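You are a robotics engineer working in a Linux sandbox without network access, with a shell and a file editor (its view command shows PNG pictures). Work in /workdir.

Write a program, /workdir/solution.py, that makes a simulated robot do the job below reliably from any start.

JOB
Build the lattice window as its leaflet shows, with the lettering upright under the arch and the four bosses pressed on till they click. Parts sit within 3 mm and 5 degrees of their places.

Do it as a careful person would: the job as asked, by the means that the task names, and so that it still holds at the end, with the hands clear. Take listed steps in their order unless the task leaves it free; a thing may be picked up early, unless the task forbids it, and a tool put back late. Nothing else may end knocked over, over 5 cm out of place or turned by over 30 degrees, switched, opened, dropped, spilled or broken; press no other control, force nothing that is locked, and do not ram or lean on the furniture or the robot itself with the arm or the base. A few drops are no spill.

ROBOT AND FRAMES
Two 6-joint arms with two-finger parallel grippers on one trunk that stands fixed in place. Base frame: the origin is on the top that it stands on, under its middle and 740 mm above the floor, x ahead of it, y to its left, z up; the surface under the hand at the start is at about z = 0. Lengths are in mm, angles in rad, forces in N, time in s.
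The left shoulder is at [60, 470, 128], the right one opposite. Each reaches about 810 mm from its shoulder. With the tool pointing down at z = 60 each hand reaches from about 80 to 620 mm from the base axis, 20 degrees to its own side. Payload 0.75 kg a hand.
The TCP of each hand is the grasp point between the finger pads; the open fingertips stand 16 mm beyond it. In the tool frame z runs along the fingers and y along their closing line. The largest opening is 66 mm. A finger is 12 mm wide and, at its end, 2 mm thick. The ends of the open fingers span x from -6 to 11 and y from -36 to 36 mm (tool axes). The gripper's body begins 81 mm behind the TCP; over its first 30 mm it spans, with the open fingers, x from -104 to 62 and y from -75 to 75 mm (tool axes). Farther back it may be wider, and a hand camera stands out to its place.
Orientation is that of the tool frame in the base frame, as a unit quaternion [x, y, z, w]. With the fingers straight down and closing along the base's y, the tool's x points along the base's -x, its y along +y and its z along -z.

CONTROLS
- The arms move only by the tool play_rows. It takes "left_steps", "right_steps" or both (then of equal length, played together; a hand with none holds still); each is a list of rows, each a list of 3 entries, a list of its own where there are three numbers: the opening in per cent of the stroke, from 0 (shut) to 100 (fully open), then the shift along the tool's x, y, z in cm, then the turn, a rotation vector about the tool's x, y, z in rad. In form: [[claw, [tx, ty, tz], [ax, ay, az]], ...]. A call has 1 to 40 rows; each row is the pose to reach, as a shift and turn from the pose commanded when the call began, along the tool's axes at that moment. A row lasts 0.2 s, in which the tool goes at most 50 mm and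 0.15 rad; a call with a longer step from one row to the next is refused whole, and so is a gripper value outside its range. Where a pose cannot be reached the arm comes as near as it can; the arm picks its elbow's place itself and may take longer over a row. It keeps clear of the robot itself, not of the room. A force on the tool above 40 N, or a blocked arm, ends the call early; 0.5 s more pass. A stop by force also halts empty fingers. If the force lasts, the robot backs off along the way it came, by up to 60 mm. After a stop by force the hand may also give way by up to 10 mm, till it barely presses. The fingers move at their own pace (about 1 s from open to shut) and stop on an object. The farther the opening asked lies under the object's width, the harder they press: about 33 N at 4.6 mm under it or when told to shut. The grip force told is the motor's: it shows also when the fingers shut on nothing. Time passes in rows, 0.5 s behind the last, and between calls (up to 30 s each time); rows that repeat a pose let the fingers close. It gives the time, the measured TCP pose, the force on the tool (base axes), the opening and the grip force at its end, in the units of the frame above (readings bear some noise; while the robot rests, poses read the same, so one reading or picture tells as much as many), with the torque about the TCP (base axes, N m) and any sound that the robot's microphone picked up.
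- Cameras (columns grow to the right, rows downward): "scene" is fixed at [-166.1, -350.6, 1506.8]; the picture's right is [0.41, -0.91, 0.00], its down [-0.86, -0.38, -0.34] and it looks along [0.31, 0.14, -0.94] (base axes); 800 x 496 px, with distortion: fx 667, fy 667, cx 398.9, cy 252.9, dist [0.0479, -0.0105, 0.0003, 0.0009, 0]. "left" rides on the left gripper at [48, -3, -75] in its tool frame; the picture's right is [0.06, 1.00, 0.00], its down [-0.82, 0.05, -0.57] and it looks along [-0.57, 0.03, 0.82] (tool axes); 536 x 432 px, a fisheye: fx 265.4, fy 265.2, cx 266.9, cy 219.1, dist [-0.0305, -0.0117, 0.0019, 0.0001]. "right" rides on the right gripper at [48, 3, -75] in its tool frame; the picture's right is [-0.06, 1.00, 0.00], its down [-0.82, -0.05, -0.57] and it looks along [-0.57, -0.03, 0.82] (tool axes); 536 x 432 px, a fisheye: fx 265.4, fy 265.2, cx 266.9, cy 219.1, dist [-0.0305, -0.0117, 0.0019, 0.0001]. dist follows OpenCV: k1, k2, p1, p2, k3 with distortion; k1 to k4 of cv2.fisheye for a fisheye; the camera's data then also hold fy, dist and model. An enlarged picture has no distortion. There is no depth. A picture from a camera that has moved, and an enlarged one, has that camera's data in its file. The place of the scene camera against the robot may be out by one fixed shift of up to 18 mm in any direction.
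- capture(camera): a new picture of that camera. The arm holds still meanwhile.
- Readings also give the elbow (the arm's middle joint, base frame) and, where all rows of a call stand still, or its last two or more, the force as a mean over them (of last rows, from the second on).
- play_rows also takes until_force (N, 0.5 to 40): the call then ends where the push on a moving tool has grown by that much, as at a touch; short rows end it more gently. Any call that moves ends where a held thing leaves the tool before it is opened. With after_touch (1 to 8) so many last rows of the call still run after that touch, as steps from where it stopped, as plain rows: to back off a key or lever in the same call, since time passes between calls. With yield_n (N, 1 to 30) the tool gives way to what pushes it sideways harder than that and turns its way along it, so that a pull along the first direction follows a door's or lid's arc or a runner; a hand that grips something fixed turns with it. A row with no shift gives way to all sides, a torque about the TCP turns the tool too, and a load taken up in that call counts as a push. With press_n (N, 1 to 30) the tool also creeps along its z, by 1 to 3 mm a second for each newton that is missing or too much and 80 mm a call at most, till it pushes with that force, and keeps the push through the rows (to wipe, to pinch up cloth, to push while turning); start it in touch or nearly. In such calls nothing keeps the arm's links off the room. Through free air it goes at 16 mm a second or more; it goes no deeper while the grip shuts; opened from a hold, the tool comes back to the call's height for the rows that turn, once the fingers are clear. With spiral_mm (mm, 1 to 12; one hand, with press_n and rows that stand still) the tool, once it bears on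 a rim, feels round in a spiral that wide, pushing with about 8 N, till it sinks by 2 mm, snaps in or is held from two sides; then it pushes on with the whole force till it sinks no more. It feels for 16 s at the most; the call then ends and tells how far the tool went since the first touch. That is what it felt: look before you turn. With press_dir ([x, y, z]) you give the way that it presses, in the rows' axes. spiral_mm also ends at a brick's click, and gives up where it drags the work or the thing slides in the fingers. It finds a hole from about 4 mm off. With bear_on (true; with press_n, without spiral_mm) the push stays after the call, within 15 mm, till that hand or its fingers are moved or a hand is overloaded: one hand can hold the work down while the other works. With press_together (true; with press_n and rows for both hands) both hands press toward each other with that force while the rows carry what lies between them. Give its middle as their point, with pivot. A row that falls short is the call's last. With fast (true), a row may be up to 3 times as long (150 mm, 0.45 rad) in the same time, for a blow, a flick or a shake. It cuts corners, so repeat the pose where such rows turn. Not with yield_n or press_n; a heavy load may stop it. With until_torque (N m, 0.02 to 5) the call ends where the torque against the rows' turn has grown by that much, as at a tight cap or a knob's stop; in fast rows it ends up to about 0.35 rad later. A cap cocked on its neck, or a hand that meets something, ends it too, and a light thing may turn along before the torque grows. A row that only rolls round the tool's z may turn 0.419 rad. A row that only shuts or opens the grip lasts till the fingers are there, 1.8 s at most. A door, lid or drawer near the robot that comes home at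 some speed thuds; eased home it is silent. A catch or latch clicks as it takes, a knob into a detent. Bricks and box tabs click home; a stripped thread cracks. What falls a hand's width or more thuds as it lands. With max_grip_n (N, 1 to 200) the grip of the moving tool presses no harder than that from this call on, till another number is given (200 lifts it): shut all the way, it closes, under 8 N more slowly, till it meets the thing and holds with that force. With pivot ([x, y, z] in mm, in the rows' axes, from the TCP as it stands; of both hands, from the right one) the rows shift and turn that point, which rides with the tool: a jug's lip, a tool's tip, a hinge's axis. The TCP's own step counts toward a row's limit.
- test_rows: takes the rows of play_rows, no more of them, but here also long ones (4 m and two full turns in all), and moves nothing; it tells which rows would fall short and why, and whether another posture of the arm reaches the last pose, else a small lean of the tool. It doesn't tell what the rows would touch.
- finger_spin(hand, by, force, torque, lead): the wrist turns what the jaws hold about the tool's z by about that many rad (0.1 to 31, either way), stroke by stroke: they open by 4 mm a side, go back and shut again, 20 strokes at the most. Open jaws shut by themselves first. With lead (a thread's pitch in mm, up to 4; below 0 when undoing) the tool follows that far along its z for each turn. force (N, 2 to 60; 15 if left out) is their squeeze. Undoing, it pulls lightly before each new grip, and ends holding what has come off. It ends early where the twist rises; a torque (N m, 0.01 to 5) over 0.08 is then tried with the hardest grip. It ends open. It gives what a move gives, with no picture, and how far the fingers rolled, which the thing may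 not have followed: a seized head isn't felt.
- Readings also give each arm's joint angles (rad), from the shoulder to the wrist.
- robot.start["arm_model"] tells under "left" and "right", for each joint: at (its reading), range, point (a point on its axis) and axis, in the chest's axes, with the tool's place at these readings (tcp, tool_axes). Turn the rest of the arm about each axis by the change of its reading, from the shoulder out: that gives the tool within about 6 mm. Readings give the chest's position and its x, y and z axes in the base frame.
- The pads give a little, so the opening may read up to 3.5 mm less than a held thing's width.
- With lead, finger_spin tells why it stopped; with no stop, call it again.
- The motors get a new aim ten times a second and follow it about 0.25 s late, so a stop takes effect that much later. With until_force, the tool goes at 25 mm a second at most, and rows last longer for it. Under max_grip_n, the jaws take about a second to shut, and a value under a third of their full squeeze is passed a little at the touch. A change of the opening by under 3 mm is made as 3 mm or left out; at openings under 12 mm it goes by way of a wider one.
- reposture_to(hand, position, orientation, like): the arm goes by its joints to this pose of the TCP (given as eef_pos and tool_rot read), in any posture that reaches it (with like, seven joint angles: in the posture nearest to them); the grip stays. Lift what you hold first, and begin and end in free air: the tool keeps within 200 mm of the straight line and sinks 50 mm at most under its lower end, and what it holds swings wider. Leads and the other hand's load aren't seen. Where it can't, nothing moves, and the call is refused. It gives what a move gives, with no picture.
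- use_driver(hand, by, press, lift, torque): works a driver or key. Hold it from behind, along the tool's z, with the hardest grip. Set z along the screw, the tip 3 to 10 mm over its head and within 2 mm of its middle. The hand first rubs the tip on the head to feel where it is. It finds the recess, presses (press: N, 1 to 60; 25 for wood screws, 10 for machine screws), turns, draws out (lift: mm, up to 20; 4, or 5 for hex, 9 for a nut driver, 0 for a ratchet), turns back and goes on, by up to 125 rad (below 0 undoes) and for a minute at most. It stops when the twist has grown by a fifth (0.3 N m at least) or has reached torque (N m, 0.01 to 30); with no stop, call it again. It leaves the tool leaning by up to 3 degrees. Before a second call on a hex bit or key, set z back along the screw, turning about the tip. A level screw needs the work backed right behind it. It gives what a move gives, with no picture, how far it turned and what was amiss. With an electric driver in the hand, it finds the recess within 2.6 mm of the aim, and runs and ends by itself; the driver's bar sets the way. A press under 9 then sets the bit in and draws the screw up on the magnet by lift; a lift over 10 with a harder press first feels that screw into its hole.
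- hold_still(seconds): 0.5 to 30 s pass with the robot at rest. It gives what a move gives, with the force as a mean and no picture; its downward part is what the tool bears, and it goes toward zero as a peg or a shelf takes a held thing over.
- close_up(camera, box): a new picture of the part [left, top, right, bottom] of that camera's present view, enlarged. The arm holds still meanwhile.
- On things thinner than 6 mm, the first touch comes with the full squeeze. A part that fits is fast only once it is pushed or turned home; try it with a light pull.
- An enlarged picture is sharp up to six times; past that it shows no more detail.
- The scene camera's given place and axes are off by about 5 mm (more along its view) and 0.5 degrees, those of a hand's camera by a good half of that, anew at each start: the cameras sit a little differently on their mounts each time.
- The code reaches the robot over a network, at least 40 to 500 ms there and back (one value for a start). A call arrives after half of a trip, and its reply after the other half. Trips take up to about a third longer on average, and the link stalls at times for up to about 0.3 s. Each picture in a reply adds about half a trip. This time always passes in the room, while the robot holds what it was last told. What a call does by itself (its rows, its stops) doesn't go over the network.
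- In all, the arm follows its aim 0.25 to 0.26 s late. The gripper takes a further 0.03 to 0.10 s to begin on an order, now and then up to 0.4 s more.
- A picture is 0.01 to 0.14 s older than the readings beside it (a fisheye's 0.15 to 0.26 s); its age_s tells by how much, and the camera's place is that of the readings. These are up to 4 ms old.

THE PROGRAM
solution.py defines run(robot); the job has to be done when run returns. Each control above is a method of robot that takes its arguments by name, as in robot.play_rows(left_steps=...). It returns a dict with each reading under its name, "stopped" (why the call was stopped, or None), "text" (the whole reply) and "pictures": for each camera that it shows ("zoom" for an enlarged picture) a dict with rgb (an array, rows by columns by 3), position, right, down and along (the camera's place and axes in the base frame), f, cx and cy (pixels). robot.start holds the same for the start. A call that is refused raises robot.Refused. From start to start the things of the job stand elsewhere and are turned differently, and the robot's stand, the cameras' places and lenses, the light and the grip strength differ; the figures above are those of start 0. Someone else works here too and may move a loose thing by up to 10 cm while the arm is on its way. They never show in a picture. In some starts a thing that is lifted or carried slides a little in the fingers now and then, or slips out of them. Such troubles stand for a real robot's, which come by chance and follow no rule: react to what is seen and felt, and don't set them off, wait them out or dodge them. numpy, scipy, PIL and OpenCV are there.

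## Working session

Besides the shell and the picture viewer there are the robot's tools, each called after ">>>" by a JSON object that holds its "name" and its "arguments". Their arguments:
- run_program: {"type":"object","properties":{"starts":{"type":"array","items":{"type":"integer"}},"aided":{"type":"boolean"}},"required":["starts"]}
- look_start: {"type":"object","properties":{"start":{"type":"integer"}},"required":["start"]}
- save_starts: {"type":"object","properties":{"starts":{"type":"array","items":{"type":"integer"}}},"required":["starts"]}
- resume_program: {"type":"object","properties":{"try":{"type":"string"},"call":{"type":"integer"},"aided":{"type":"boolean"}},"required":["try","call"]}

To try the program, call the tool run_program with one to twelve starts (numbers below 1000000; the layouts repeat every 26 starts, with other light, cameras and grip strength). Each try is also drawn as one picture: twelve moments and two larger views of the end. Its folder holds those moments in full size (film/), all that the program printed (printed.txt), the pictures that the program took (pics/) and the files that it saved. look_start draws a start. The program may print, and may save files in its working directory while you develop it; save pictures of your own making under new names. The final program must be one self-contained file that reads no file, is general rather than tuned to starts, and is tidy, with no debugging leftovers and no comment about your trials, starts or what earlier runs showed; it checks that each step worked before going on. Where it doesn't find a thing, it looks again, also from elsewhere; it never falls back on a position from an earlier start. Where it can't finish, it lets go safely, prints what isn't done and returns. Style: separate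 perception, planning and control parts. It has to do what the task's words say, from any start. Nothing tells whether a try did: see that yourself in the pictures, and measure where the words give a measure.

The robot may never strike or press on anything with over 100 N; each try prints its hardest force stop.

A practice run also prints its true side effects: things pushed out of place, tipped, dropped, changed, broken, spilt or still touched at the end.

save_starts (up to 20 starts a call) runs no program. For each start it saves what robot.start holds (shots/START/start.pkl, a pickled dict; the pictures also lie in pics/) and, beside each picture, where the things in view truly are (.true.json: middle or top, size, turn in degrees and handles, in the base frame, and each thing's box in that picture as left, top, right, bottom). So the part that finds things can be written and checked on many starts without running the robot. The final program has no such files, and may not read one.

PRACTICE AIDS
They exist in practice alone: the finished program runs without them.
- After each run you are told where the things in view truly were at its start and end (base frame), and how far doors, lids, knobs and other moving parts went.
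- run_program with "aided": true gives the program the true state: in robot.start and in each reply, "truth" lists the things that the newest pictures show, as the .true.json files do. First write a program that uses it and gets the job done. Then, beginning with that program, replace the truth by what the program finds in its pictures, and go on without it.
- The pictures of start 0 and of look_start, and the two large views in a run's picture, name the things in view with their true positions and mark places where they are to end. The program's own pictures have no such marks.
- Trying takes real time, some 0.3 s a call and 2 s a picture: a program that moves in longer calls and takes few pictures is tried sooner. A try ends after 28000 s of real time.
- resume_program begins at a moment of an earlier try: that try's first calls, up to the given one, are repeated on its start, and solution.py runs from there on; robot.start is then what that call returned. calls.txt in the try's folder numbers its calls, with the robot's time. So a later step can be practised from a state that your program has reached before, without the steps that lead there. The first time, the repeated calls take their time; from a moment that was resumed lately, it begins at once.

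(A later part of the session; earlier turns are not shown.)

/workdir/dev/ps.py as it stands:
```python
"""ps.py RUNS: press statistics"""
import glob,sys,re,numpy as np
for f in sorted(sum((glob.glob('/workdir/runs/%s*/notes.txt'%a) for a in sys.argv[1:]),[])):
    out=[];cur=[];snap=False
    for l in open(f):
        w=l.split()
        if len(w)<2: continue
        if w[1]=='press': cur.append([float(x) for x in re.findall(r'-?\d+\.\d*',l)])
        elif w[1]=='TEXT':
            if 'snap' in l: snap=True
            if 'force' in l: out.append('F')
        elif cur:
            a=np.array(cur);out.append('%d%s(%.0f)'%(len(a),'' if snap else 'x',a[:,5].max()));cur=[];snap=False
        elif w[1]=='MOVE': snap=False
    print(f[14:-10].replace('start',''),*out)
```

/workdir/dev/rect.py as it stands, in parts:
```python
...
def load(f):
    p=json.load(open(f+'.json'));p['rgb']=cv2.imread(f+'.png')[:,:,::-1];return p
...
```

```bash
cd /workdir && cat src/g_arm.py; grep -n "PRESS" -A4 src/f_plan.py | head -40
```

```text
# ======================================================================================
# Control
# ======================================================================================

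OPEN = 66.0


class Mishap(Exception):
    """A step did not go as planned."""


@dataclass
class Load:
    """A part between the fingers: its pose in the tool's axes, and the opening at which they hold it."""
    part: Part
    pose: np.ndarray
    width: float

    @property
    def points(self):
        return apply(self.pose, underside_points(self.part.shape))

    def tool_for(self, goal, above):
        """The tool's pose at which the part hangs so far above goal."""
        return shifted(goal, above * UP) @ inv(self.pose)


class Arm:
    """Moves a tool to true poses, making up for the sag and the friction of the joints."""

    # By how much the command has to lead each joint while its angle falls, and while it rises.
    LEAD = np.array([[-4, -28, -9, -4, -4, -5], [4, 5, 8, 4, 4, 5]]) / 1000
    # How far each joint has to run for its friction to be the same each time.
    RUN_UP = np.array([9, 18, 18, 14, 16, 18]) / 1000

    def __init__(self, robot, side):
        self.robot, self.side, self.chain = robot, side, Chain(robot.start, side)
        self.lead, self.opening, self.load, self.heard = self.LEAD.copy(), OPEN, None, ""
        self.read(robot.start)
        self.restart()

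    def read(self, reply):
        self.joints = self.chain.inverse(read_pose(reply, self.side))
        self.width, self.push = reply[self.side + "_gripper_width"], reply[self.side + "_contact_force"][2]

    def restart(self):
        """Takes the measured pose for the commanded one, as the robot does after a stop."""
        self.aim, self.sense, self.command = self.joints, np.zeros(6), self.chain.forward(self.joints)

    @property
    def tool(self):
        return self.chain.tool(self.joints)

    @property
    def target(self):
        return self.chain.tool(self.aim)

    def height_over(self, goal):
        """How far the held part is above goal."""
        return (self.tool @ self.load.pose - goal)[2, 3]

    def bearing(self):
        """How far something holds the tool above its target."""
        return max(0.0, (self.tool - self.target)[2, 3])

    def clicked(self):
        return "snap" in self.heard or "click" in self.heard

    def look(self, box=None):
        if box is None:
            picture = Picture(self.robot.capture(camera=self.side)["pictures"][self.side])
        else:
            picture = Picture(self.robot.close_up(camera=self.side, box=box)["pictures"]["zoom"])
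        picture.joints, picture.pose = self.joints, self.chain.camera(self.joints)
        picture.mask_fingers(self.tool, self.width)
        return picture

    def rows(self, commands):
        twists = [twist_of(inv(self.command) @ T) for T in commands]
        claw = float(np.clip(100 * self.opening / OPEN, 0, 100))
        return {self.side + "_steps": [[claw, (t[:3] / 10).tolist(), t[3:].tolist()] for t in twists]}

    def send(self, commands):
        try:
            reply = self.robot.play_rows(**self.rows(commands))
        except self.robot.Refused as refusal:
            raise Mishap(f"a move of the {self.side} arm was refused: {refusal}") from None
        self.read(reply)
        self.command = commands[-1]
        self.heard += str(reply.get("heard", ""))
        if reply["stopped"]:
            self.restart()
        if self.load and self.width < 0.4 * self.load.width:
            load, self.load = self.load, None
            load.part.pose = self.tool @ load.pose
            note('SLIP', load.part.pose[:3, 3])  #D
            raise Mishap(f"the {load.part.kind} slipped out of the fingers")
        if reply["stopped"]:
            raise Mishap(f"the {self.side} arm was stopped: {reply['stopped']}")

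    def play(self, commands):
        """Sends rows in calls that turn by less than half a turn. Close to the robot's body it tests them first."""
        while commands:
            turns = [norm(twist_of(inv(self.command) @ T)[3:]) for T in commands[:40]]
            count = next((k for k, turn in enumerate(turns) if turn > 2.9), len(turns))
            call, commands = commands[:count], commands[count:]
            places = np.array([T[:2, 3] for T in call])
            if min(norm(places).min(), norm(places - self.chain.shoulder[:2]).min()) < 200:
                if "fall short" in self.robot.test_rows(**self.rows(call))["text"]:
                    raise Mishap(f"the {self.side} arm would meet the robot's body")
            self.send(call)

    def joints_for(self, tool):
        joints = self.chain.joints_for(tool, -0.04)
        if joints is None:
            raise Mishap(f"the {self.side} arm does not reach")
        return joints

    def present_lead(self):
        return self.lead.mean(0) + self.sense * (self.lead[1] - self.lead[0]) / 2

    def follow(self, tools, free=True):
        """Plays one row for each pose. In free air, what the joints miss at the end improves their lead."""
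        path = [self.joints_for(tool) for tool in tools]
        commands, travel = [self.command], np.zeros(6)
        for joints in path:
            self.sense = np.clip(self.sense + (joints - self.aim) / 0.002, -1, 1)
            travel += abs(joints - self.aim)
            self.aim = joints
            last = commands[-1]
            step = twist_of(inv(last) @ self.chain.forward(joints + self.present_lead()))
            count = 1 + int(max(norm(step[:3]) / 48, norm(step[3:]) / 0.145))
            commands += [last @ motion(step * (k + 1) / count) for k in range(count)]
        try:
            self.play(commands[1:])
        except Mishap:
            self.aim = self.joints
            raise
        if free and abs(self.aim - self.joints).max() > 0.07:
            self.aim, self.command = self.joints, self.chain.forward(self.joints + self.present_lead())
            raise Mishap(f"the {self.side} arm fell short")
        for k in np.flatnonzero(free & (abs(self.sense) > 0.8) & (travel > 0.008)):
            self.improve_lead(k, 0.65 * (self.aim - self.joints)[k])

    def improve_lead(self, joint, miss):
        way = int(self.sense[joint] > 0)
        self.lead[way, joint] += miss
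        usual = self.LEAD[1, joint] - self.LEAD[0, joint]
        band = np.clip(self.lead[1, joint] - self.lead[0, joint], 0.3 * usual, 1.6 * usual)
        self.lead[1 - way, joint] = self.lead[way, joint] + (-band if way else band)

    def move(self, *goals, step=35.0, free=True):
        stations = [self.target, *goals]
        self.follow([T for a, b in zip(stations, stations[1:]) for T in sweep(self.chain, a, b, step)], free)

    def rise(self, by, step=10.0):
        self.move(shifted(self.target, by * UP), step=step)

    def lower(self, by, step):
        """Goes straight down, where the hand or its load may meet something."""
        self.move(shifted(self.target, -by * UP), step=step, free=False)

    def lower_to(self, z, step):
        """Gives how far the tool stayed above this height."""
        self.lower(self.tool[2, 3] - z, step)
        for _ in range(2):
            if self.tool[2, 3] - z > 1.5:
                self.lower(min(self.tool[2, 3] - z, 3), step)
        return self.tool[2, 3] - z

    def approach(self, goal, points, tolerance):
        """Comes down on goal, always the same way, till the points that ride with the tool are over their places."""
        above, there, below = (self.joints_for(shifted(goal, z * UP)) for z in (12, 0, -8))
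        way = np.where(below > there, 1, -1)
        way[1] = 1
        run_up = -way * np.maximum(abs(above - there), self.RUN_UP)
        tools = [self.chain.tool(there + share * run_up) for share in (1, 1, 0.65, 0.35, 0.12, 0, 0)]
        for attempt in range(8):
            self.follow(sweep(self.chain, self.target, tools[0], 20) + tools[1:])
            miss = apply(self.tool, points) - apply(goal, points)
            note('   appr', miss[:, :2].mean(0), norm(miss[:, :2]).max(), miss[:, 2].min(), miss[:, 2].max(), (self.joints - self.aim) * 1e3)  #D
            if norm(miss[:, :2]).max() < tolerance * (1 + attempt / 5) and abs(miss[:, 2].mean()) < 2:
                break

    def press_home(self, touch, phase):
        """Bears down harder and harder from this pose on, till it clicks. Rocking the push frees what sticks."""
        def stuck():
            note('  press', apply(self.tool, TIP) - apply(touch, TIP), LAST[0][self.side + '_contact_force'])  #D
            return not self.clicked() and (touch - self.tool)[2, 3] < 5

        while stuck() and self.push < 22 and (touch - self.target)[2, 3] < 22:
            self.lower(2.5, 2.5)
        middle = self.target
        for share in np.linspace(0, 1, 18):
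            if not stuck():
                break
            aside = rot((phase + 19 * share) * UP) @ (1 + 2 * share, 0, -10 * share)
            self.move(shifted(middle, aside), step=3, free=False)

    def set_opening(self, opening):
        self.opening = opening
        self.send([self.command] * 2)

    def grasp(self, part, place, grip):
        """Shuts the fingers on a part that has this pose. They draw it into their middle."""
        self.set_opening(0)
        note('  width', self.width)  #D
        if not -4.5 < self.width - grip.width < 3:
            raise Mishap(f"the fingers missed the {part.kind}")
        miss = (inv(self.tool) @ place @ grip.tool)[:3, 3]
        self.load = Load(part, shifted(inv(grip.tool), miss * (1, 0, 1)), self.width)

    def back_off(self):
        """Lets go in the air and draws the fingers back along their length."""
        self.load = None
        self.set_opening(max(self.opening, self.width + 15))
        self.move(self.target @ pose(-70 * UP), step=10)

    def release(self):
        """Stops bearing down, opens the fingers a little and draws them up."""
        self.load = None
        self.lower(-self.bearing(), 10)
        self.set_opening(max(self.opening, self.width + 10))
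        self.rise(25, 6)


103:PRESSES = [Grip(hand_pose(HEIGHT * UP, heading, lean), 0, 80 * lean ** 2)
104-           for heading in ANY_HEADING for lean in (0, 0.1, 0.2)]
105-
106-
107-# The places along each wooden part at which the fingers may take it, and what each costs.
--
296:        moves = [self.carry(hand, boss, self.takings(hand, boss, boss.pose, PRESSES), [boss.pose]) for hand in SIDES]
297-        return min(moves, key=lambda move: move.cost + (move.side != side))
298-
299-    def buried_by(self, move):
300-        """The loose parts that the fingers would no longer get at once this part overhangs the frame."""
```

```bash
cd /workdir && python3 dev/ps.py 027 028 029 033 043
```

```text
027_38 8(24) 6(23) F 22x(22) F 20x(23) F 26x(23)
027_41 9(19) 7(20) 6(23)
027_45
027_46 8(20) 6(13) 5(15)
027_47 6(17) 9(26)
027_48 9(20) 5(18) F 23x(22) F 22x(22) 22(25)
027_49
027_51
028_45 7(21) 8(20) 6(17)
028_47
028_49 6(15) 6(17)
028_51 8(23) 6(17) 23(22)
029_52 10(23) 9(22) 6(20)
029_53
029_54 7(18) 6(13) 5(14)
029_55 8(21) 7(26)
029_56 7(18) 7(21) 8(18)
029_57 8(19) 8(21)
029_58
029_59 7(17) 7(20) 6(18)
029_60 6(19) 7(19) 6(16)
029_61 25(22) 6(21) 25x(23) 9(23)
029_62 8(20) 20(24) 7(21)
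029_63 7(17) 8(21)
033_64 9(22) 6(15) 6(22)
033_65 6(17) 9(23) 8(21)
033_66 27(23) 6(19)
033_67 8(19) 7(16) 6(21)
033_68 7(18) 7(24) 7(16)
033_69 7(22) 6(19)
033_70 7(19) 6(17) 7(20)
033_71 7(22) 8(22)
033_72 6(15) 9(22) 6(19)
033_73 7(19) 7(21)
033_74 26x(25) 9(22) 16(23) 7(16)
033_75 9(20) 7(22) 6(19)
043_76 26x(23) 26x(23) 26x(22) 10(24) 6(18) 7(23)
043_77 8(22) 8(19) 10(21)
043_78 8(20) 8(19)
043_79 8(18) 7(21) 7(23)
043_80 6(14) 9(19) 7(19)
043_81 7(20) 6(20) 8(20)
043_82 18(22) 8(22) 7(17)
043_83 7(16) 6(12) 8(22)
043_84 6(16) 8(19) 5(12)
043_85 8(23) 7(17) 7(20)
043_86 6(16) 26x(28) F 25x(23) 10(24) 6(19)
043_87 6(20) 5(16) 11(24)
```

```bash
cd /workdir && python3 - <<'E'
# compress the call list of the failed try
L=[l.split() for l in open('runs/045_start100/calls.txt')]
out=[];n=0
for l in L[560:]:
    k=l[3]
    if k in('play_rows','test_rows'): n+= k=='play_rows'
    else:
        if n: out.append(f'p{n}'); n=0
        out.append(('C' if k=='capture' else 'Z')+l[0])
print(' '.join(out), n, L[-1])
E
ls runs/045_start100/pics | grep png | sort -n | tail -90 | tr '\n' ' '
```

```text
C561 Z562 p8 C571 p1 C573 p13 C587 p1 C589 p3 Z593 p2 C596 p1 C598 Z599 p9 C609 p2 C612 p2 C615 p3 Z619 p2 C622 p1 C624 Z625 p8 C634 p1 C636 p28 C665 p22 C688 p33 C722 p3 C726 p5 Z732 p2 Z736 p8 C752 p1 C755 p1 C758 p1 C761 p1 C764 p1 C767 p2 C772 p2 C777 p3 Z783 p2 C788 p1 C790 Z791 p7 C799 p1 C801 p11 C813 p1 C815 p3 Z819 p2 C822 p1 C824 Z825 p11 C837 Z838 p11 C850 p2 C853 p31 C885 p30 C916 p28 C945 p2 C948 p4 Z953 p2 Z957 p7 C971 p1 C974 p1 C977 p1 C980 p1 C983 p1 C986 p2 C991 p2 C996 p4 Z1004 p2 C1009 p2 C1012 Z1013 p7 C1021 p1 C1023 p26 C1050 p33 C1084 37 ['1121', '2009.9', 's', 'play_rows']
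525_left.png 530_left.png 535_left.png 541_zoom.png 546_left.png 548_left.png 549_zoom.png 563_left.png 565_left.png 568_left.png 572_zoom.png 575_left.png 577_left.png 578_zoom.png 594_left.png 597_right.png 601_right.png 605_zoom.png 608_right.png 613_right.png 614_zoom.png 623_right.png 625_right.png 639_left.png 641_left.png 646_zoom.png 649_left.png 651_left.png 652_zoom.png 662_left.png 665_right.png 668_right.png 672_zoom.png 675_right.png 678_right.png 679_zoom.png 688_right.png 690_right.png 719_right.png 743_right.png 778_left.png 782_left.png 788_zoom.png 792_zoom.png 809_right.png 812_right.png 815_right.png 818_right.png 821_right.png 824_right.png 829_left.png 834_left.png 840_zoom.png 845_left.png 847_left.png 848_zoom.png 857_left.png 859_left.png 871_right.png 873_right.png 877_zoom.png 880_right.png 882_right.png 883_zoom.png 895_right.png 896_zoom.png 909_right.png 912_left.png 944_left.png 976_left.png 1005_left.png 1009_left.png 1014_zoom.png 1018_zoom.png 1032_right.png 1035_right.png 1038_right.png 1041_right.png 1044_right.png 1047_right.png 1052_left.png 1057_left.png 1066_zoom.png 1071_left.png 1074_left.png 1075_zoom.png 1083_left.png 1085_left.png 1112_left.png 1147_right.png 
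```

```bash
cd /workdir && cat > dev/ps2.py <<'E'
"""per press: what came before and how it went"""
import glob,sys,re,numpy as np
np.set_printoptions(precision=1,suppress=True,linewidth=200)
num=lambda l:[float(x) for x in re.findall(r'-?\d+\.\d*',l)]
rows=[]
for f in sorted(sum((glob.glob('/workdir/runs/%s*/notes.txt'%a) for a in sys.argv[1:]),[])):
    cur=[];snap=False;mv=None;down=seated=None;early=False
    for l in open(f):
        w=l.split()
        if len(w)<2: continue
        if w[1]=='press': cur.append(num(l)); continue
        if w[1]=='TEXT':
            if 'snap' in l:
                snap=True
                if not cur: early=True
            continue
        if cur:
            a=np.array(cur);k=min(len(a)-1,8)
            rows.append((f[14:-10].replace('start',''),mv,len(a),snap,down,seated,a));cur=[];snap=False
        if w[1]=='MOVE': mv=w[3][0]+w[6] if w[2]=='boss' else None; snap=early=False
        if w[1]=='down': down=np.array(num(l))
        if w[1]=='SEATED' and mv:
            seated=np.array(num(l))[2:]
            if early: rows.append((f[14:-10].replace('start',''),mv,0,True,down,seated,None)); snap=False
import pickle;pickle.dump(rows,open('/workdir/dev/ps2.pkl','wb'))
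for r in sorted(rows,key=lambda r:-r[2]):
    if r[2]>=10:
        a=r[6];k=min(len(a)-1,8)
        print(r[0],r[1],r[2],'snap' if r[3] else 'x','down',r[4][:3],'seated',r[5][:3],'tip',a[k,:3],'F',a[k,3:],'endtip',a[-1,:3],a[-1,3:])
print(len(rows),sum(r[2]==0 for r in rows))
from collections import Counter
print(Counter((r[1],'early' if r[2]==0 else 'ok' if r[2]<12 else 'hard') for r in rows))
E
python3 dev/ps2.py 027 028 029 033 043
```

```text
033_66 r3 27 snap down [ 0.7 -0.1  1.2] seated [-0.9 -0.3  1.7] tip [1.1 0.4 0.8] F [ 3.2  4.  23.4] endtip [ 1.6  0.5 -0.1] [-22.  -19.9  19. ]
027_38 r1 26 x down [-0.6  0.   0.7] seated [-0.1 -0.   0.8] tip [ 1.9 -0.5  1.5] F [ 7.4 -9.2 17.9] endtip [ 2.9 -1.7  1.3] [-16.2  26.4  13.4]
033_74 r2 26 x down [-0.4 -0.7  1. ] seated [ 0.3 -0.6  0.9] tip [-2.3  1.5  1.9] F [-0.3  1.3 22. ] endtip [-1.2  4.6  1.9] [-10.9 -22.6  17.1]
043_76 r3 26 x down [ 0.3 -0.7  1.3] seated [-0.5  0.3  1.2] tip [1.2 2.5 2.2] F [ 4.5  5.4 22.9] endtip [3.2 5.3 2.6] [-10.4 -12.2  16.4]
043_76 r3 26 x down [ 0.3 -0.7  1.3] seated [-0.5  0.3  1.2] tip [0.2 1.7 2.1] F [ 3.9  6.  23.3] endtip [3.9 5.8 1.8] [-10.3 -18.   16.4]
043_76 r3 26 x down [ 0.3 -0.7  1.3] seated [-0.5  0.3  1.2] tip [0.9 2.4 2.2] F [ 4.7  5.4 22.5] endtip [1.7 5.3 2.9] [11.2 13.7 12.8]
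043_86 r0 26 x down [ 0.6 -0.2  2.3] seated [ 0.2 -0.3  1.5] tip [0.5 0.3 2.4] F [ 1.3  4.8 23.8] endtip [0.6 1.  2.7] [-12.6 -24.7  19. ]
029_61 l1 25 snap down [-0.5 -0.4  0.9] seated [-0.3 -0.2  0.7] tip [ 1.  -0.7  1. ] F [ 2.7 -3.5 22.1] endtip [ 0.9 -0.8  0.8] [-19.   21.8  18.9]
029_61 r3 25 x down [0.2 0.2 1.5] seated [-0.3  0.3  1. ] tip [0.8 1.1 2. ] F [-17.9 -17.9   9.9] endtip [1.6 1.8 1.9] [-19.2 -17.   16. ]
043_86 r0 25 x down [ 0.6 -0.2  2.3] seated [ 0.2 -0.3  1.5] tip [1.1 1.1 3.1] F [ 0.4  4.3 23.2] endtip [1.1 1.5 3.1] [-13.1 -27.   19.1]
027_48 r3 23 x down [ 0.3 -0.1  1.4] seated [-0.1  0.   0.6] tip [0.8 1.5 1.3] F [ 2.6  4.4 20.7] endtip [1.5 1.7 1.3] [-21.1 -26.2  17.5]
028_51 r3 23 snap down [-0.7 -1.2  1.4] seated [0.2 0.3 0.8] tip [2.  1.  1.1] F [ 4.4  7.4 22.5] endtip [ 6.2  5.3 -1.8] [ -7.6 -11.2  11.5]
027_38 r1 22 x down [-0.6  0.   0.7] seated [-0.1 -0.   0.8] tip [0.8 1.3 1.4] F [ 2.3  3.9 22.5] endtip [1.3 1.4 1.4] [-20.4 -26.7  15.1]
027_48 r3 22 x down [ 0.3 -0.1  1.4] seated [-0.1  0.   0.6] tip [-0.1  1.2  0.5] F [ 2.   2.4 20.4] endtip [-0.2  1.9  0.9] [-21.7 -24.6  16.9]
027_48 r3 22 snap down [ 0.3 -0.1  1.4] seated [-0.1  0.   0.6] tip [0.1 1.1 1.2] F [ 1.1  3.2 20.5] endtip [-2.7 10.3 -5.3] [-8.4 -8.7 11.8]
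027_38 r1 20 x down [-0.6  0.   0.7] seated [-0.1 -0.   0.8] tip [1.1 1.4 1.3] F [ 4.2  2.8 22.9] endtip [1.5 1.5 1.5] [-14.8 -18.6  14.7]
029_62 r2 20 snap down [-0.8 -0.8  1.2] seated [-0.7 -0.3  1.5] tip [-0.   1.1  1.4] F [-3.6 -3.8 22.1] endtip [0.1 0.9 1.1] [-14.9 -24.4  23.4]
043_82 r3 18 snap down [-0.1 -0.7  1.6] seated [-0.2 -0.5  0.5] tip [1.3 0.9 0.8] F [ 2.7  3.7 22.2] endtip [1.  0.8 0.1] [-15.  -17.8  16. ]
033_74 l0 16 snap down [-0.8 -0.7  1. ] seated [-0.2 -0.5  0.3] tip [1.5 0.1 0.8] F [ 6.3 -6.1 12.6] endtip [ 1.2 -0.4 -0.2] [-9.5 19.3 20.5]
043_87 l1 11 snap down [-1.2 -0.6  1.5] seated [-0.5 -0.   1.9] tip [ 1.4 -1.4  0.9] F [ 1.5 -1.7 21.9] endtip [ 1.1 -1.1 -0.1] [-1.2  1.5 23.8]
029_52 r0 10 snap down [-0.7  0.2  1.6] seated [-0.1  0.6  1.3] tip [0.9 0.2 0.3] F [ 0.7  4.5 22.7] endtip [0.9 0.2 0.3] [ 0.7  4.5 22.7]
043_76 r3 10 snap down [1.  0.8 0.1] seated [ 0.1 -0.2  1.7] tip [0.9 1.5 1. ] F [ 5.7  5.4 24.1] endtip [0.9 1.5 1. ] [ 5.7  5.4 24.1]
043_77 r3 10 snap down [-0.5 -0.6  1.7] seated [-0.4 -0.2  1. ] tip [-0.7  0.1  0.3] F [ 4.3  6.5 20.9] endtip [-0.7  0.1  0.3] [ 4.3  6.5 20.9]
043_86 r0 10 snap down [ 0.6 -0.2  2.3] seated [ 0.2 -0.3  1.5] tip [1.4 0.8 1.4] F [ 1.3  3.3 23.9] endtip [1.4 0.8 1.4] [ 1.3  3.3 23.9]
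141 14
Counter({('r2', 'ok'): 36, ('r3', 'ok'): 32, ('l1', 'ok'): 18, ('r0', 'ok'): 16, ('r3', 'hard'): 10, ('l0', 'ok'): 6, ('r2', 'early'): 5, ('r1', 'hard'): 3, ('l0', 'early'): 3, ('r3', 'early'): 3, ('r0', 'early'): 2, ('r2', 'hard'): 2, ('r0', 'hard'): 2, ('l1', 'early'): 1, ('l1', 'hard'): 1, ('l0', 'hard'): 1})
```

```bash
cd /workdir && python3 - <<'E'
import pickle,numpy as np
np.set_printoptions(precision=1,suppress=True,linewidth=200)
R=pickle.load(open('dev/ps2.pkl','rb'))
for r in R:
    if r[0].startswith('043'):
        if r[2]==0: print(r[0],r[1],'early',r[4][:3]); continue
        a=r[6][:11]
        print(r[0],r[1],'S' if r[3] else 'x',' '.join('%.1f/%.0f'%(z,f) for z,f in a[:,[2,5]]),'| xy',a[0,:2],a[-1,:2],a[-1,3:5])
E
grep -n "def boss" -A32 src/b_kit.py | head -80; grep -n "^ENTRY" src/b_kit.py
```

```text
043_76 r3 x 6.3/4 5.0/5 3.0/5 2.8/14 2.6/16 2.6/18 2.6/20 2.2/23 2.2/23 2.3/16 2.3/16 | xy [-0.3 -0.4] [1.2 3.2] [-4.7 -6.3]
043_76 r3 x 4.6/2 4.3/6 2.6/6 2.3/14 2.3/17 2.3/19 2.2/20 2.1/23 2.1/23 2.2/17 2.4/10 | xy [0.  0.2] [0.4 2.2] [ 9.5 12.6]
043_76 r3 x 5.8/5 3.1/3 3.0/10 3.0/9 3.0/13 2.6/20 2.2/20 2.2/22 2.2/22 3.2/9 3.1/11 | xy [0.4 0.7] [1. 2.] [-3.1 -3.2]
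043_76 r3 S 4.5/6 3.0/2 2.2/2 2.2/9 2.2/10 1.9/18 1.8/20 1.7/21 1.0/24 1.0/24 | xy [0.2 0.2] [0.9 1.5] [5.7 5.4]
043_76 r2 S 6.1/4 4.2/5 3.2/9 2.9/13 2.0/18 2.0/18 | xy [ 0.3 -0.3] [0.9 0.9] [0.2 2.7]
043_76 l0 S 5.9/5 3.1/5 1.1/8 1.0/14 0.7/20 0.0/23 0.0/23 | xy [-0.1  0.2] [ 0.3 -1.6] [ 1.  -2.6]
043_77 r2 S 4.7/5 4.2/6 1.8/8 1.7/13 1.7/14 1.6/17 0.8/22 0.8/22 | xy [ 0.1 -0.3] [0.4 0.5] [-0.9 -1.5]
043_77 l1 S 6.7/5 3.5/5 1.6/6 1.3/13 1.3/17 1.3/19 0.6/18 0.6/18 | xy [0.3 0.1] [ 0.8 -0.5] [-0.1 -0.9]
043_77 r3 S 6.6/6 3.7/5 1.3/6 1.2/12 1.1/17 1.1/18 1.0/18 1.0/20 0.3/21 0.3/21 | xy [-0.2 -0. ] [-0.7  0.1] [4.3 6.5]
043_77 l0 early [ 0.4 -0.5 -0. ]
043_78 r0 S 7.3/5 4.0/5 1.3/6 0.8/10 0.7/13 0.7/15 -0.3/20 -0.3/20 | xy [ 0.5 -0.5] [ 0.4 -0.3] [2.2 8. ]
043_78 r2 early [0.3 0.1 0.9]
043_78 r3 S 5.8/5 4.0/5 1.1/5 -0.9/6 -1.2/14 -1.2/15 -2.1/19 -2.1/19 | xy [-0.  -0.7] [ 1.1 -0.9] [2.1 1.6]
043_79 r3 S 5.3/3 3.1/5 1.9/9 1.8/14 1.8/16 1.8/18 0.7/17 0.7/17 | xy [-0.3  0.1] [0.3 1.3] [1.8 2.2]
043_79 r2 S 5.8/5 2.9/4 2.7/10 2.6/14 2.5/16 1.5/21 1.5/21 | xy [-0.6 -0.4] [-0.7  1.7] [-0.4  0.9]
043_79 r0 S 7.0/6 4.0/6 1.7/6 1.6/11 1.4/17 0.4/23 0.4/23 | xy [-0.7 -0.6] [ 0.5 -0.1] [-1.2 -1. ]
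043_80 r2 S 6.6/6 4.1/4 1.6/6 1.6/13 0.5/14 0.5/14 | xy [0.6 0. ] [0.2 1.3] [1.9 2.8]
043_80 r3 S 6.3/4 4.4/5 1.0/4 1.0/4 1.1/7 1.0/15 0.8/18 -0.1/19 -0.1/19 | xy [-0.7  0. ] [0.3 1.7] [3.4 4.1]
043_80 l1 S 5.9/6 4.6/6 1.4/5 1.3/9 1.2/16 -0.0/19 -0.0/19 | xy [ 0.  -0.4] [-0.7 -1.3] [ 3.3 -3.3]
043_81 r3 S 5.9/6 3.9/6 1.5/6 0.9/10 0.7/18 -0.1/20 -0.1/20 | xy [0.  0.5] [-0.1  0.2] [3.1 4.2]
043_81 r2 S 6.3/6 3.0/5 1.9/6 1.7/16 0.6/20 0.6/20 | xy [ 0.4 -0. ] [0.1 0.2] [-1.1 -0.4]
043_81 r0 S 5.0/2 4.4/5 2.1/8 2.0/16 2.0/17 1.9/18 1.1/20 1.1/20 | xy [-0.1 -0.1] [-0.1  1. ] [1.6 7.3]
043_82 r3 S 6.1/4 4.4/4 2.0/5 1.0/10 0.9/16 0.9/16 0.9/19 0.8/22 0.8/22 0.8/22 0.8/12 | xy [ 0.2 -0. ] [1.3 1.1] [-17.9 -17.1]
043_82 r2 S 6.0/5 3.6/5 1.3/6 1.1/14 1.1/19 1.1/21 0.1/22 0.1/22 | xy [ 0.  -0.3] [0.3 0.6] [-0.2  0.1]
043_82 l1 S 6.9/5 3.8/5 1.4/4 0.7/11 0.6/14 -0.2/17 -0.2/17 | xy [-0.2 -0.2] [ 0.6 -0.6] [ 2.7 -2.5]
043_83 r2 S 6.4/5 3.8/5 1.4/5 1.1/11 1.0/15 0.3/16 0.3/16 | xy [ 0.2 -0.1] [0.1 0.5] [3. 7.]
043_83 r3 S 7.8/5 3.8/4 2.0/5 1.6/11 0.6/12 0.6/12 | xy [-0.2  0.6] [-0.  0.] [3.7 4.2]
043_83 l1 S 4.5/5 4.3/6 2.5/6 2.1/15 2.0/18 1.9/20 1.2/22 1.2/22 | xy [-0.4  0.2] [ 0.3 -0.9] [1.1 1. ]
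043_84 r2 S 6.4/5 4.0/5 2.8/6 2.6/11 1.8/16 1.8/16 | xy [0.2 0.4] [0.1 0.4] [ 2.7 10. ]
043_84 r3 S 7.4/5 2.4/9 2.4/7 2.3/16 2.3/12 2.2/17 1.4/19 1.4/19 | xy [-0.   0.3] [1.2 1.1] [ 7.5 11.4]
043_84 l1 S 5.6/5 3.4/5 2.9/7 1.5/12 1.5/12 | xy [-0.3 -0.3] [ 1.  -0.9] [-0.2 -2.6]
043_85 r2 S 6.7/4 2.9/5 2.1/5 1.8/15 1.7/18 1.6/22 0.8/23 0.8/23 | xy [0.4 0.1] [0.  0.7] [-0.4 -0.1]
043_85 r3 S 6.0/4 4.6/5 1.5/4 1.3/7 0.9/15 -0.1/17 -0.1/17 | xy [-0.1 -0. ] [0.  0.2] [5.4 7.3]
043_85 r0 S 6.9/6 3.4/5 2.0/5 1.8/16 1.7/20 0.7/19 0.7/19 | xy [-0.7 -0.8] [1.4 0.2] [-0.1 -0.8]
043_86 r3 S 5.7/7 2.7/3 1.3/6 1.2/9 0.1/16 0.1/16 | xy [-0.1  0. ] [ 0.6 -0.1] [4.4 4.6]
043_86 r0 x 4.4/5 2.8/6 2.5/12 2.4/16 2.5/17 2.5/18 2.5/22 2.4/24 2.4/24 2.4/20 2.5/14 | xy [ 0.1 -0.5] [0.7 0.9] [-10.1 -25.6]
043_86 r0 x 5.6/6 4.0/6 3.2/10 3.2/17 3.3/18 3.3/20 3.1/21 3.1/23 3.1/23 3.1/13 3.2/13 | xy [ 0.5 -0.3] [0.5 0.6] [1.5 3.7]
043_86 r0 S 5.8/4 3.6/5 2.8/8 2.7/16 2.7/17 2.6/19 2.7/19 2.5/21 1.4/24 1.4/24 | xy [0.5 0.2] [1.4 0.8] [1.3 3.3]
043_86 r2 S 6.3/5 3.9/6 2.7/9 2.5/19 2.3/19 2.3/19 | xy [ 0.5 -0. ] [1.1 0.8] [0.9 2.4]
043_87 r2 S 6.7/6 3.0/6 2.9/11 2.7/20 1.9/19 1.9/19 | xy [ 0.  -0.8] [-0. -0.] [ 0.9 -1.6]
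043_87 r3 S 6.8/5 2.8/6 2.8/8 1.8/16 1.8/16 | xy [ 0.7 -1. ] [0.  0.6] [7.1 5.4]
043_87 l1 S 6.0/5 4.7/5 2.1/6 1.0/15 0.9/16 0.9/19 0.9/20 0.9/20 0.9/22 -0.1/24 -0.1/24 | xy [-0.  -0.3] [ 1.1 -1.1] [-1.2  1.5]
256:def boss_shape(fallen=False):
257-    radius, shoulder, cap_radius, cap_rim = 10.95, 9.0, 6.95, 14.3
258-    shape = Shape(drum(radius, shoulder, 5) + drum(cap_radius, cap_rim, 3) + drum(2, HEIGHT, 1), BRASS)
259-    shape.add_ring((0, 0, 0.2), radius, 48, (0, 0, 0) if fallen else np.subtract(BRASS, TABLE))
260-    shape.add_ring((0, 0, shoulder), radius, 48, (0, 0, 0))
261-    shape.add_ring((0, 0, cap_rim), cap_radius, 40, (0, 0, 0))
262-    shape.add_ring((0, 0, 0), 3.95, 24, (0, 0, 0))
263-    shape.posts.append((0, 0, radius, 0, shoulder))
264-    return shape
265-
266-
267-FRAME = frame_shape()
268-SHAPES = {"long bar": long_shape(), "flowered bar": flowered_shape(), "jamb": jamb_shape(),
269-          "sill": sill_shape(), "lintel": lintel_shape(), "boss": boss_shape()}
270-
271-KINDS_BY_COLOUR = {RED: ("jamb", "sill", "lintel"), BRASS: ("boss",), PINE: ("long bar", "flowered bar")}
272-
273-# The shapes of a part upright, on its side and upside down. A boss then leans on its rim or stands on its cap.
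274-POSTURES = {kind: [shape, Tipped(shape, np.pi / 2), Tipped(shape, np.pi)] for kind, shape in SHAPES.items()}
275-POSTURES["boss"][1:] = [Tipped(boss_shape(fallen=True), angle) for angle in (np.pi / 2, 2.68, np.pi)]
276-
277-# The leaflet's steps in their order: the seats of each kind of part, in the frame's axes.
278-SEATS = {"long bar": [flat(0, y, PANE_TOP) for y in ROWS],
279-         "flowered bar": [flat(x, 0, PANE_TOP, np.pi / 2) for x in COLUMNS],
280-         "jamb": [flat(x, 0, FRAME_TOP, np.pi / 2) for x in (-PIN_X, PIN_X)],
281-         "sill": [flat(0, -PIN_Y, FRAME_TOP)],
282-         "lintel": [flat(0, PIN_Y, FRAME_TOP)],
283-         "boss": [flat(x, y, FRAME_TOP + HEIGHT) for x, y in PINS]}
284-
285-# How far above its seat a part first meets the rim of its slot or the tip of its pin.
286-ENTRY = {"long bar": 16, "flowered bar": 16, "jamb": 25, "sill": 17, "lintel": 17, "boss": 9}
287-
288-
286:ENTRY = {"long bar": 16, "flowered bar": 16, "jamb": 25, "sill": 17, "lintel": 17, "boss": 9}
```

```bash
cd /workdir && awk '$1>=690 && $1<=780' runs/025_start41/notes.txt | grep -v "appr" | cut -c1-130 | head -70; grep -v appr runs/026_start41/notes.txt | cut -c1-200 | head -50
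```

```text
690   frame 0.61 606.91 [-0. 0.4 0.7 -1.4 -3.7 -4.3]
690  SEATED 0.75 84.00 [-0.6 -0.4 0.7 -1.6 0.2 -0. ]
692   frame 0.60 618.28 [ 0.1 -0.2 0.5 -1.6 -3.9 -5.2]
695   press [-0.2 -0. 3.4] [1.6, -0.5, 5.3]
696   press [-0.2 0.2 2.6] [4.0, -4.6, 16.3]
697    TEXT heard: snap
697   press [-0.3 0.6 1.6] [1.8, -1.5, 18.2]
699 CHECKPOINT t 1515.50 cpu 175.77
699 MOVE boss left 0.31 seat 1 from [462.5 157.8] to [418.9 194.6] grip 0.00 0.00
701   part 0.52 83.00 [-0.9 0.2 -5.2 0.5 -0.2 0.1]
703   part 0.60 83.00 [ 1.1 -0.1 0.3 0.5 1. -0. ]
704   at grip [-1.6 0. -1.1 0.6 0.7 3.6]
705   width 21.50
707   held 0.73 0.75 48.00 [ 1. -0.7 -1. 1.1 -0.7 0. ]
710   held 0.64 0.64 46.00 [0.1 0.1 0.1 1.2 4.6 0. ]
713   frame 0.62 306.70 [ 0.2 -0.3 -0.5 1.3 -3.8 -1. ]
714   held 0.77 0.78 48.00 [ 0.1 -0. 0.6 2.9 4.5 -0. ]
716   hover [-0.1 0.5 10. 1.3 2.7 2.6]
717   peck [ 0.1 0.5 7.7 -0.6 -1.3 -3.6]
721   frame 0.63 302.19 [ 0.2 -0.2 -0.9 1.9 -2.6 -0.1]
722   held 0.78 0.79 48.00 [ 0.1 -0.1 0.4 1.6 3.2 -0. ]
726   hover [ 0.6 -0.2 12.4 4.3 3.8 -0.2]
727   peck [0. 0.1 2.6 4. 5.9 0.4]
728   down [-1.6 0.6 1.2 8.1 11.8 0.5]
733   frame 0.60 462.33 [ 0. -0.1 -0.3 0.2 -6.7 2.5]
733  SEATED 0.77 60.00 [-0.3 0.6 -0.3 -0. -0.1 0. ]
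735   frame 0.60 461.46 [ 0. -0.1 -0.2 1.7 -8.2 0.3]
740   press [-1. -0.9 3.9] [1.0, -1.4, 6.0]
741   press [-0.4 -1.6 3.6] [2.2, -1.8, 11.7]
742   press [-0.4 -1.6 3.4] [4.5, -4.6, 17.2]
743   press [-0.3 -1.8 3.3] [2.8, -3.0, 19.7]
744    TEXT heard: snap
744   press [-0.2 -1.6 2.6] [0.7, 1.0, 24.3]
746 CHECKPOINT t 1608.80 cpu 180.66
746 MOVE boss right 61.87 seat 3 from [ 615.1 -230.9] to [417.2 -11.4] grip 0.00 0.28
749   part 0.76 84.00 [-1.3 0.3 -0.1 0.4 -0.7 0. ]
752   part 0.73 83.00 [-0.1 0.2 -0.1 0.1 -1.9 0. ]
755   at grip [ -2.2 0.4 -0.2 -2.1 -10.7 -13.7]
756   width 20.30
758   held 0.82 0.85 41.00 [-2.8 -2.4 1.6 3.4 -4.2 0. ]
761   held 0.81 0.81 40.00 [-0. -0.1 -0.1 -0.4 -0.4 -0. ]
763   frame 0.59 283.04 [ 0.1 -0.1 0.2 -0.7 2.1 0.7]
764   held 0.77 0.76 42.00 [ 0.2 0.2 -0.1 0.9 -3. -0.2]
769   hover [ 0.1 -0.2 13.3 2.2 -1. 1.4]
770   peck [ 0.1 0.6 3.2 -1.3 0.1 -6.9]
771   down [ 0.7 1.2 2.7 4.1 -8.7 -4.4]
776   frame 0.63 494.40 [ 0.1 0.5 0.5 -1.7 1.9 6.3]
776  SEATED 0.78 60.00 [ 0.6 1. -0.6 -0.2 0.2 0. ]
778   frame 0.62 435.94 [ 0.1 0.5 0.7 0.7 -0.1 4.5]
776  TRUE {'name': 'arched lintel', 'centre': [417.0, 100.0, 30.0], 'yaw': -89.0, 'tilt': 0, 'foot_top_z': [22.0, 38.0]}
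776  TRUE {'name': 'corner boss', 'centre': [404.0, 204.0, 47.0], 'yaw': -67.0, 'tilt': 0, 'foot_top_z': [39.0, 55.0]}
776  TRUE {'name': 'corner boss', 'centre': [236.0, 203.0, 47.0], 'yaw': 157.0, 'tilt': 0, 'foot_top_z': [39.0, 55.0]}
776  TRUE {'name': 'corner boss', 'centre': [405.0, -2.0, 48.0], 'yaw': 163.0, 'tilt': 0, 'foot_top_z': [40.0, 56.0]}
776  TRUE {'name': 'corner boss', 'centre': [237.0, -3.0, 47.0], 'yaw': -133.0, 'tilt': 0, 'foot_top_z': [39.0, 55.0]}
777   frame 0.62 494.40 [-0.1 0.4 0.5 -1.8 2.2 6.4]
777  SEATED 0.75 124.00 [-0.7 0.3 0.5 1.4 -0.3 0. ]
779   frame 0.62 495.17 [-0.1 0.6 0.5 1. -0.2 4.4]
789   press [0.2 0.9 4.3] [0.3, 1.5, 3.4]
790   press [-0. 0.7 1.5] [6.4, 8.7, 7.4]
791   press [-0.1 0.8 1.4] [11.4, 14.3, 13.7]
792   press [-0. 0.9 1.4] [6.1, 6.7, 13.6]
793   press [0. 1.1 1.4] [8.8, 10.6, 16.5]
794   press [0.3 1.4 1.3] [8.5, 12.3, 17.6]
795   press [0.5 1.6 1.3] [-3.3, -3.1, 14.0]
796   press [0.5 1.7 1.3] [3.8, 5.2, 21.0]
797   press [0.6 1.6 1.3] [-1.2, -2.2, 20.9]
798   press [0.5 1.7 1.2] [3.5, 5.1, 24.2]
799   press [0.6 1.7 1.2] [3.5, 2.9, 26.7]
800   press [0.6 1.7 1.2] [1.9, 1.6, 27.1]
800 wiggle 2 0.00
801   press [0.6 1.7 1.2] [-16.6, -22.4, 17.1]
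801 wiggle 2 1.05
802    TEXT heard: snap | stopped in row 2 (right hand): the force on the tool passed its limit at 40 N (the readings are from after the stop); the commanded pose is now the measured one
805   frame 0.62 448.48 [ 0.1 0.7 0.4 1.2 -0.3 5.2]
805  SEATED 0.73 124.00 [-0.1 -0.4 0.4 2.5 -0.5 -0. ]
806  TRUE {'name': 'arched lintel', 'centre': [417.0, 100.0, 30.0], 'yaw': -90.0, 'tilt': 0, 'foot_top_z': [22.0, 38.0]}
806  TRUE {'name': 'corner boss', 'centre': [404.0, 204.0, 47.0], 'yaw': -67.0, 'tilt': 0, 'foot_top_z': [39.0, 55.0]}
806  TRUE {'name': 'corner boss', 'centre': [236.0, 203.0, 47.0], 'yaw': 157.0, 'tilt': 0, 'foot_top_z': [39.0, 55.0]}
806  TRUE {'name': 'corner boss', 'centre': [405.0, -2.0, 47.0], 'yaw': 162.0, 'tilt': 0, 'foot_top_z': [39.0, 55.0]}
806  TRUE {'name': 'corner boss', 'centre': [237.0, -3.0, 47.0], 'yaw': -133.0, 'tilt': 0, 'foot_top_z': [39.0, 55.0]}
```

```bash
cd /workdir && awk '$1>=778' runs/025_start41/notes.txt | grep -v "appr" | cut -c1-110 | head -50; awk '$1>=664 && $1<=720' runs/043_start86/notes.txt | grep "press\|TEXT" | head -27 | cut -c1-80
```

```text
778   frame 0.62 435.94 [ 0.1 0.5 0.7 0.7 -0.1 4.5]
784   press [-0.6 -0.1 3.4] [5.5, 6.7, 4.3]
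785   press [-0.4 0.1 2. ] [4.7, 6.0, 5.3]
786   press [-0.5 0.4 1.5] [4.0, 4.4, 9.3]
787   press [-0.5 0.4 1.5] [3.8, 3.8, 10.6]
788   press [-0.2 0.7 1.5] [8.9, 11.5, 17.0]
789   press [0.5 1. 1.3] [8.7, 10.6, 17.3]
790   press [0.5 0.9 1.3] [0.7, 0.3, 15.7]
791   press [0.5 1. 1.3] [6.6, 7.2, 19.7]
792   press [0.5 1. 1.3] [5.3, 8.0, 21.4]
793   press [0.6 1. 1.3] [-6.6, -9.3, 17.4]
794   press [0.6 1. 1.2] [1.0, 2.1, 25.8]
795   press [0.6 1. 1.2] [-4.4, -5.6, 26.3]
796   press [0.7 1.1 1.2] [2.0, 0.6, 28.7]
797   press [0.6 1.1 1.2] [0.7, -0.3, 31.6]
798   press [0.6 1.1 1.2] [0.6, -0.5, 33.4]
799   press [0.6 1.2 1.2] [-0.7, -1.6, 36.7]
800   press [0.6 1.2 1.1] [-3.9, -6.3, 36.1]
801   press [0.6 1.3 1.1] [-0.8, -2.0, 38.9]
802    TEXT stopped in row 2 (right hand): the force on the tool passed its limit at 47 N (the readings are fr
805   frame 0.65 487.74 [ 0.3 0.6 0.5 1.4 -1.8 6. ]
811   press [-1.2 -0.1 4. ] [3.5, 3.8, 5.6]
812   press [-0.8 0.3 1.5] [4.6, 4.4, 5.7]
813   press [-0.8 0.4 1.4] [-4.4, -6.8, 5.6]
814   press [-0.7 0.6 1.3] [1.9, 1.4, 13.7]
815   press [-0.8 1. 0.9] [9.2, 11.4, 16.8]
816   press [-0.5 1.3 0.9] [8.8, 10.0, 17.7]
817   press [-0.5 1.3 0.9] [4.4, 3.6, 19.3]
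818   press [-0.5 1.3 0.8] [5.4, 4.2, 21.7]
819   press [-0.5 1.3 0.8] [3.3, 4.3, 23.3]
820   press [-0.5 1.4 0.8] [1.9, 2.1, 24.5]
821   press [-0.4 1.4 0.8] [1.0, 2.4, 26.7]
822   press [-0.5 1.4 0.8] [1.8, 0.9, 29.1]
823   press [-0.4 1.4 0.8] [-0.1, -1.4, 30.4]
824   press [-0.4 1.4 0.8] [-8.0, -11.8, 29.2]
825   press [-0.4 1.5 0.8] [-4.8, -8.2, 33.4]
826   press [-0.5 1.6 0.8] [-12.4, -18.2, 31.2]
827   press [-0.4 1.6 0.7] [-5.6, -6.3, 38.0]
828    TEXT stopped in row 2 (right hand): the force on the tool passed its limit at 49 N (the readings are fr
831   frame 0.67 388.64 [-0. 0.1 0.6 -0.1 -2.4 5.1]
836   press [-0.3 0.2 3.5] [2.1, 3.2, 4.9]
837   press [-0.2 0.1 1.6] [0.9, -0.2, 4.9]
838   press [-0.1 0.6 1.6] [3.0, 4.0, 10.5]
839   press [0.2 1.5 1.3] [7.2, 10.0, 15.6]
840   press [0.3 1.7 1.3] [7.4, 10.9, 16.2]
841   press [-0. 1.5 1. ] [3.3, 5.4, 16.0]
842   press [-0.1 1.5 1. ] [4.0, 7.7, 19.0]
843   press [-0.1 1.6 1.1] [2.2, 4.7, 20.5]
844   press [-0.1 1.6 1.1] [-2.2, -1.6, 22.3]
845   press [-0.1 1.5 1.1] [0.9, 1.1, 24.9]
664   press [-0.1 -0.7 2.8] [1.8, 3.2, 6.0]
665   press [-0. -0.4 2.5] [2.7, 8.2, 12.2]
666   press [-0. -0.3 2.4] [3.4, 9.0, 15.8]
667   press [ 0. -0.3 2.5] [0.2, 1.2, 16.8]
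668   press [ 0. -0.2 2.5] [0.8, 4.5, 17.8]
669   press [0.4 0.4 2.5] [1.8, 4.1, 21.9]
670   press [0.5 0.3 2.4] [1.3, 4.8, 23.8]
670   press [0.5 0.3 2.4] [1.3, 4.8, 23.8]
671   press [0.5 0.5 2.4] [-2.8, -6.9, 20.1]
672   press [0.7 0.9 2.5] [-10.1, -25.6, 14.0]
673   press [0.6 0.9 2.5] [2.7, 4.9, 20.1]
674   press [0. 0.8 2.8] [4.0, 10.6, 10.8]
675   press [0.1 0.1 2.6] [4.6, 10.8, 10.9]
676   press [0.3 1.1 2.6] [-7.6, -15.3, 17.9]
677   press [0.4 1.1 2.6] [-10.9, -23.4, 15.0]
678   press [0.5 1.3 2.5] [-9.9, -28.3, 16.3]
679   press [0.1 1.3 2.7] [4.1, 7.7, 13.3]
680   press [-0. 0.1 2.8] [5.1, 9.3, 12.2]
681   press [0.1 0.2 2.8] [1.4, 8.8, 13.4]
682   press [0.5 1.4 2.6] [-11.9, -26.5, 17.9]
683   press [0.6 1.5 2.6] [-12.0, -31.2, 19.3]
684   press [0.5 1.4 2.6] [-0.3, -1.8, 28.1]
685   press [-0.1 1.5 2.7] [3.6, 5.8, 15.7]
686   press [0. 1.2 2.8] [2.4, 8.8, 14.8]
687   press [0.6 1. 2.7] [-12.6, -24.7, 19.0]
694   press [ 0.5 -0.3 5.6] [1.5, 5.2, 5.8]
695   press [0.5 0.3 4. ] [1.3, 4.2, 5.5]
```

```bash
cd /workdir && cat > dev/hard.py <<'E'
import glob,sys,re
for f in sorted(sum((glob.glob('/workdir/runs/%s*/notes.txt'%a) for a in sys.argv[1:]),[])):
    ck=mv=se=None;n=0;seen=set()
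    for l in open(f):
        w=l.split()
        if len(w)<2: continue
        if w[1]=='CHECKPOINT': ck=w[0]
        if w[1]=='MOVE': mv=w[2:7]
        if w[1]=='SEATED': se=w[0];n=0
        if w[1]=='press':
            n+=1
            if n==14: print(f.split('/')[-2],'ck',ck,'seated',se,mv,[g.split('/')[-1] for g in glob.glob('/workdir/dev/ck/*@%s.pkl'%ck)])
E
python3 dev/hard.py 027 028 029 033 043; cat dev/ckfind.py; ls dev/ck | wc -l; awk '$1>=640 && $1<=680' runs/043_start76/notes.txt | cut -c1-120 | grep -v press | head -20
```

```text
027_start38 ck 861 seated 887 ['boss', 'right', '1.23', 'seat', '1'] []
027_start38 ck 1007 seated 1031 ['boss', 'left', '1.07', 'seat', '1'] []
027_start41 ck 807 seated 841 ['boss', 'right', '1.10', 'seat', '3'] []
027_start48 ck 680 seated 707 ['boss', 'right', '1.25', 'seat', '3'] []
028_start51 ck 661 seated 708 ['boss', 'right', '1.51', 'seat', '3'] []
029_start60 ck 625 seated 669 ['boss', 'right', '1.41', 'seat', '1'] []
029_start61 ck 538 seated 561 ['boss', 'left', '0.14', 'seat', '1'] ['340_457_226_127_8_46@538.pkl']
029_start61 ck 626 seated 650 ['boss', 'right', '0.14', 'seat', '3'] ['316_493_226_239_2_81@626.pkl']
029_start62 ck 517 seated 541 ['boss', 'right', '0.14', 'seat', '2'] ['234_-101_107_325_-483_229@517.pkl']
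029_start63 ck 633 seated 665 ['boss', 'right', '4.35', 'seat', '3'] ['322_459_227_408_-204_86@633.pkl']
033_start66 ck 503 seated 537 ['boss', 'right', '0.14', 'seat', '3'] []
033_start74 ck 759 seated 786 ['boss', 'right', '0.28', 'seat', '2'] []
033_start74 ck 831 seated 860 ['boss', 'left', '0.84', 'seat', '0'] []
033_start74 ck 919 seated 949 ['boss', 'left', '4.78', 'seat', '1'] []
033_start75 ck 725 seated 752 ['boss', 'left', '4.60', 'seat', '1'] ['314_466_227_292_-144_113@725.pkl']
043_start76 ck 578 seated 602 ['boss', 'right', '0.14', 'seat', '3'] ['366_52_103_321_-470_224@578.pkl']
043_start81 ck 644 seated 673 ['boss', 'right', '1.33', 'seat', '1'] ['334_452_225_239_6_83@644.pkl']
043_start82 ck 479 seated 504 ['boss', 'right', '0.14', 'seat', '3'] ['416_-6_105_323_-467_228@479.pkl']
043_start86 ck 633 seated 659 ['boss', 'right', '0.14', 'seat', '0'] ['322_459_227_408_-204_86@633.pkl']
"""ckfind.py RUN call : the checkpoint file"""
from load import *
import load; _shared=load._shared
d=_shared(); d['robot']=None
class U(pickle.Unpickler):
    def persistent_load(s,k): return d[k]
L,_=pickle.load(open(rundir(sys.argv[1])+'/log.pkl','rb')); c=int(sys.argv[2])
e=[e for e in L if e['call']<c][-1]
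for f in sorted(glob.glob('/workdir/dev/ck/*.pkl'),key=os.path.getmtime)[::-1]:
    try: b,n=U(open(f,'rb')).load()
    except Exception as x: continue
    if n==c and abs(b.crew.arms[e['side']].joints-e['q']).max()<1e-6: print(f); break
1816
666   frame 0.74 377.65 [-0.1 -0.2 0. -1.7 -0.2 4.5]
668    appr [0.7 0.4] 0.86 0.90 0.90 [ 1.2 0.3 -3.7 -4.4 1.3 4.9]
669    appr [-0.7 -0.5] 0.89 0.42 0.42 [ 2. -1.9 1.9 -3.1 2.2 3.4]
670    appr [0.4 0.7] 0.84 -0.18 -0.18 [-0.9 -1.9 3.9 3. -8.2 -2.6]
```

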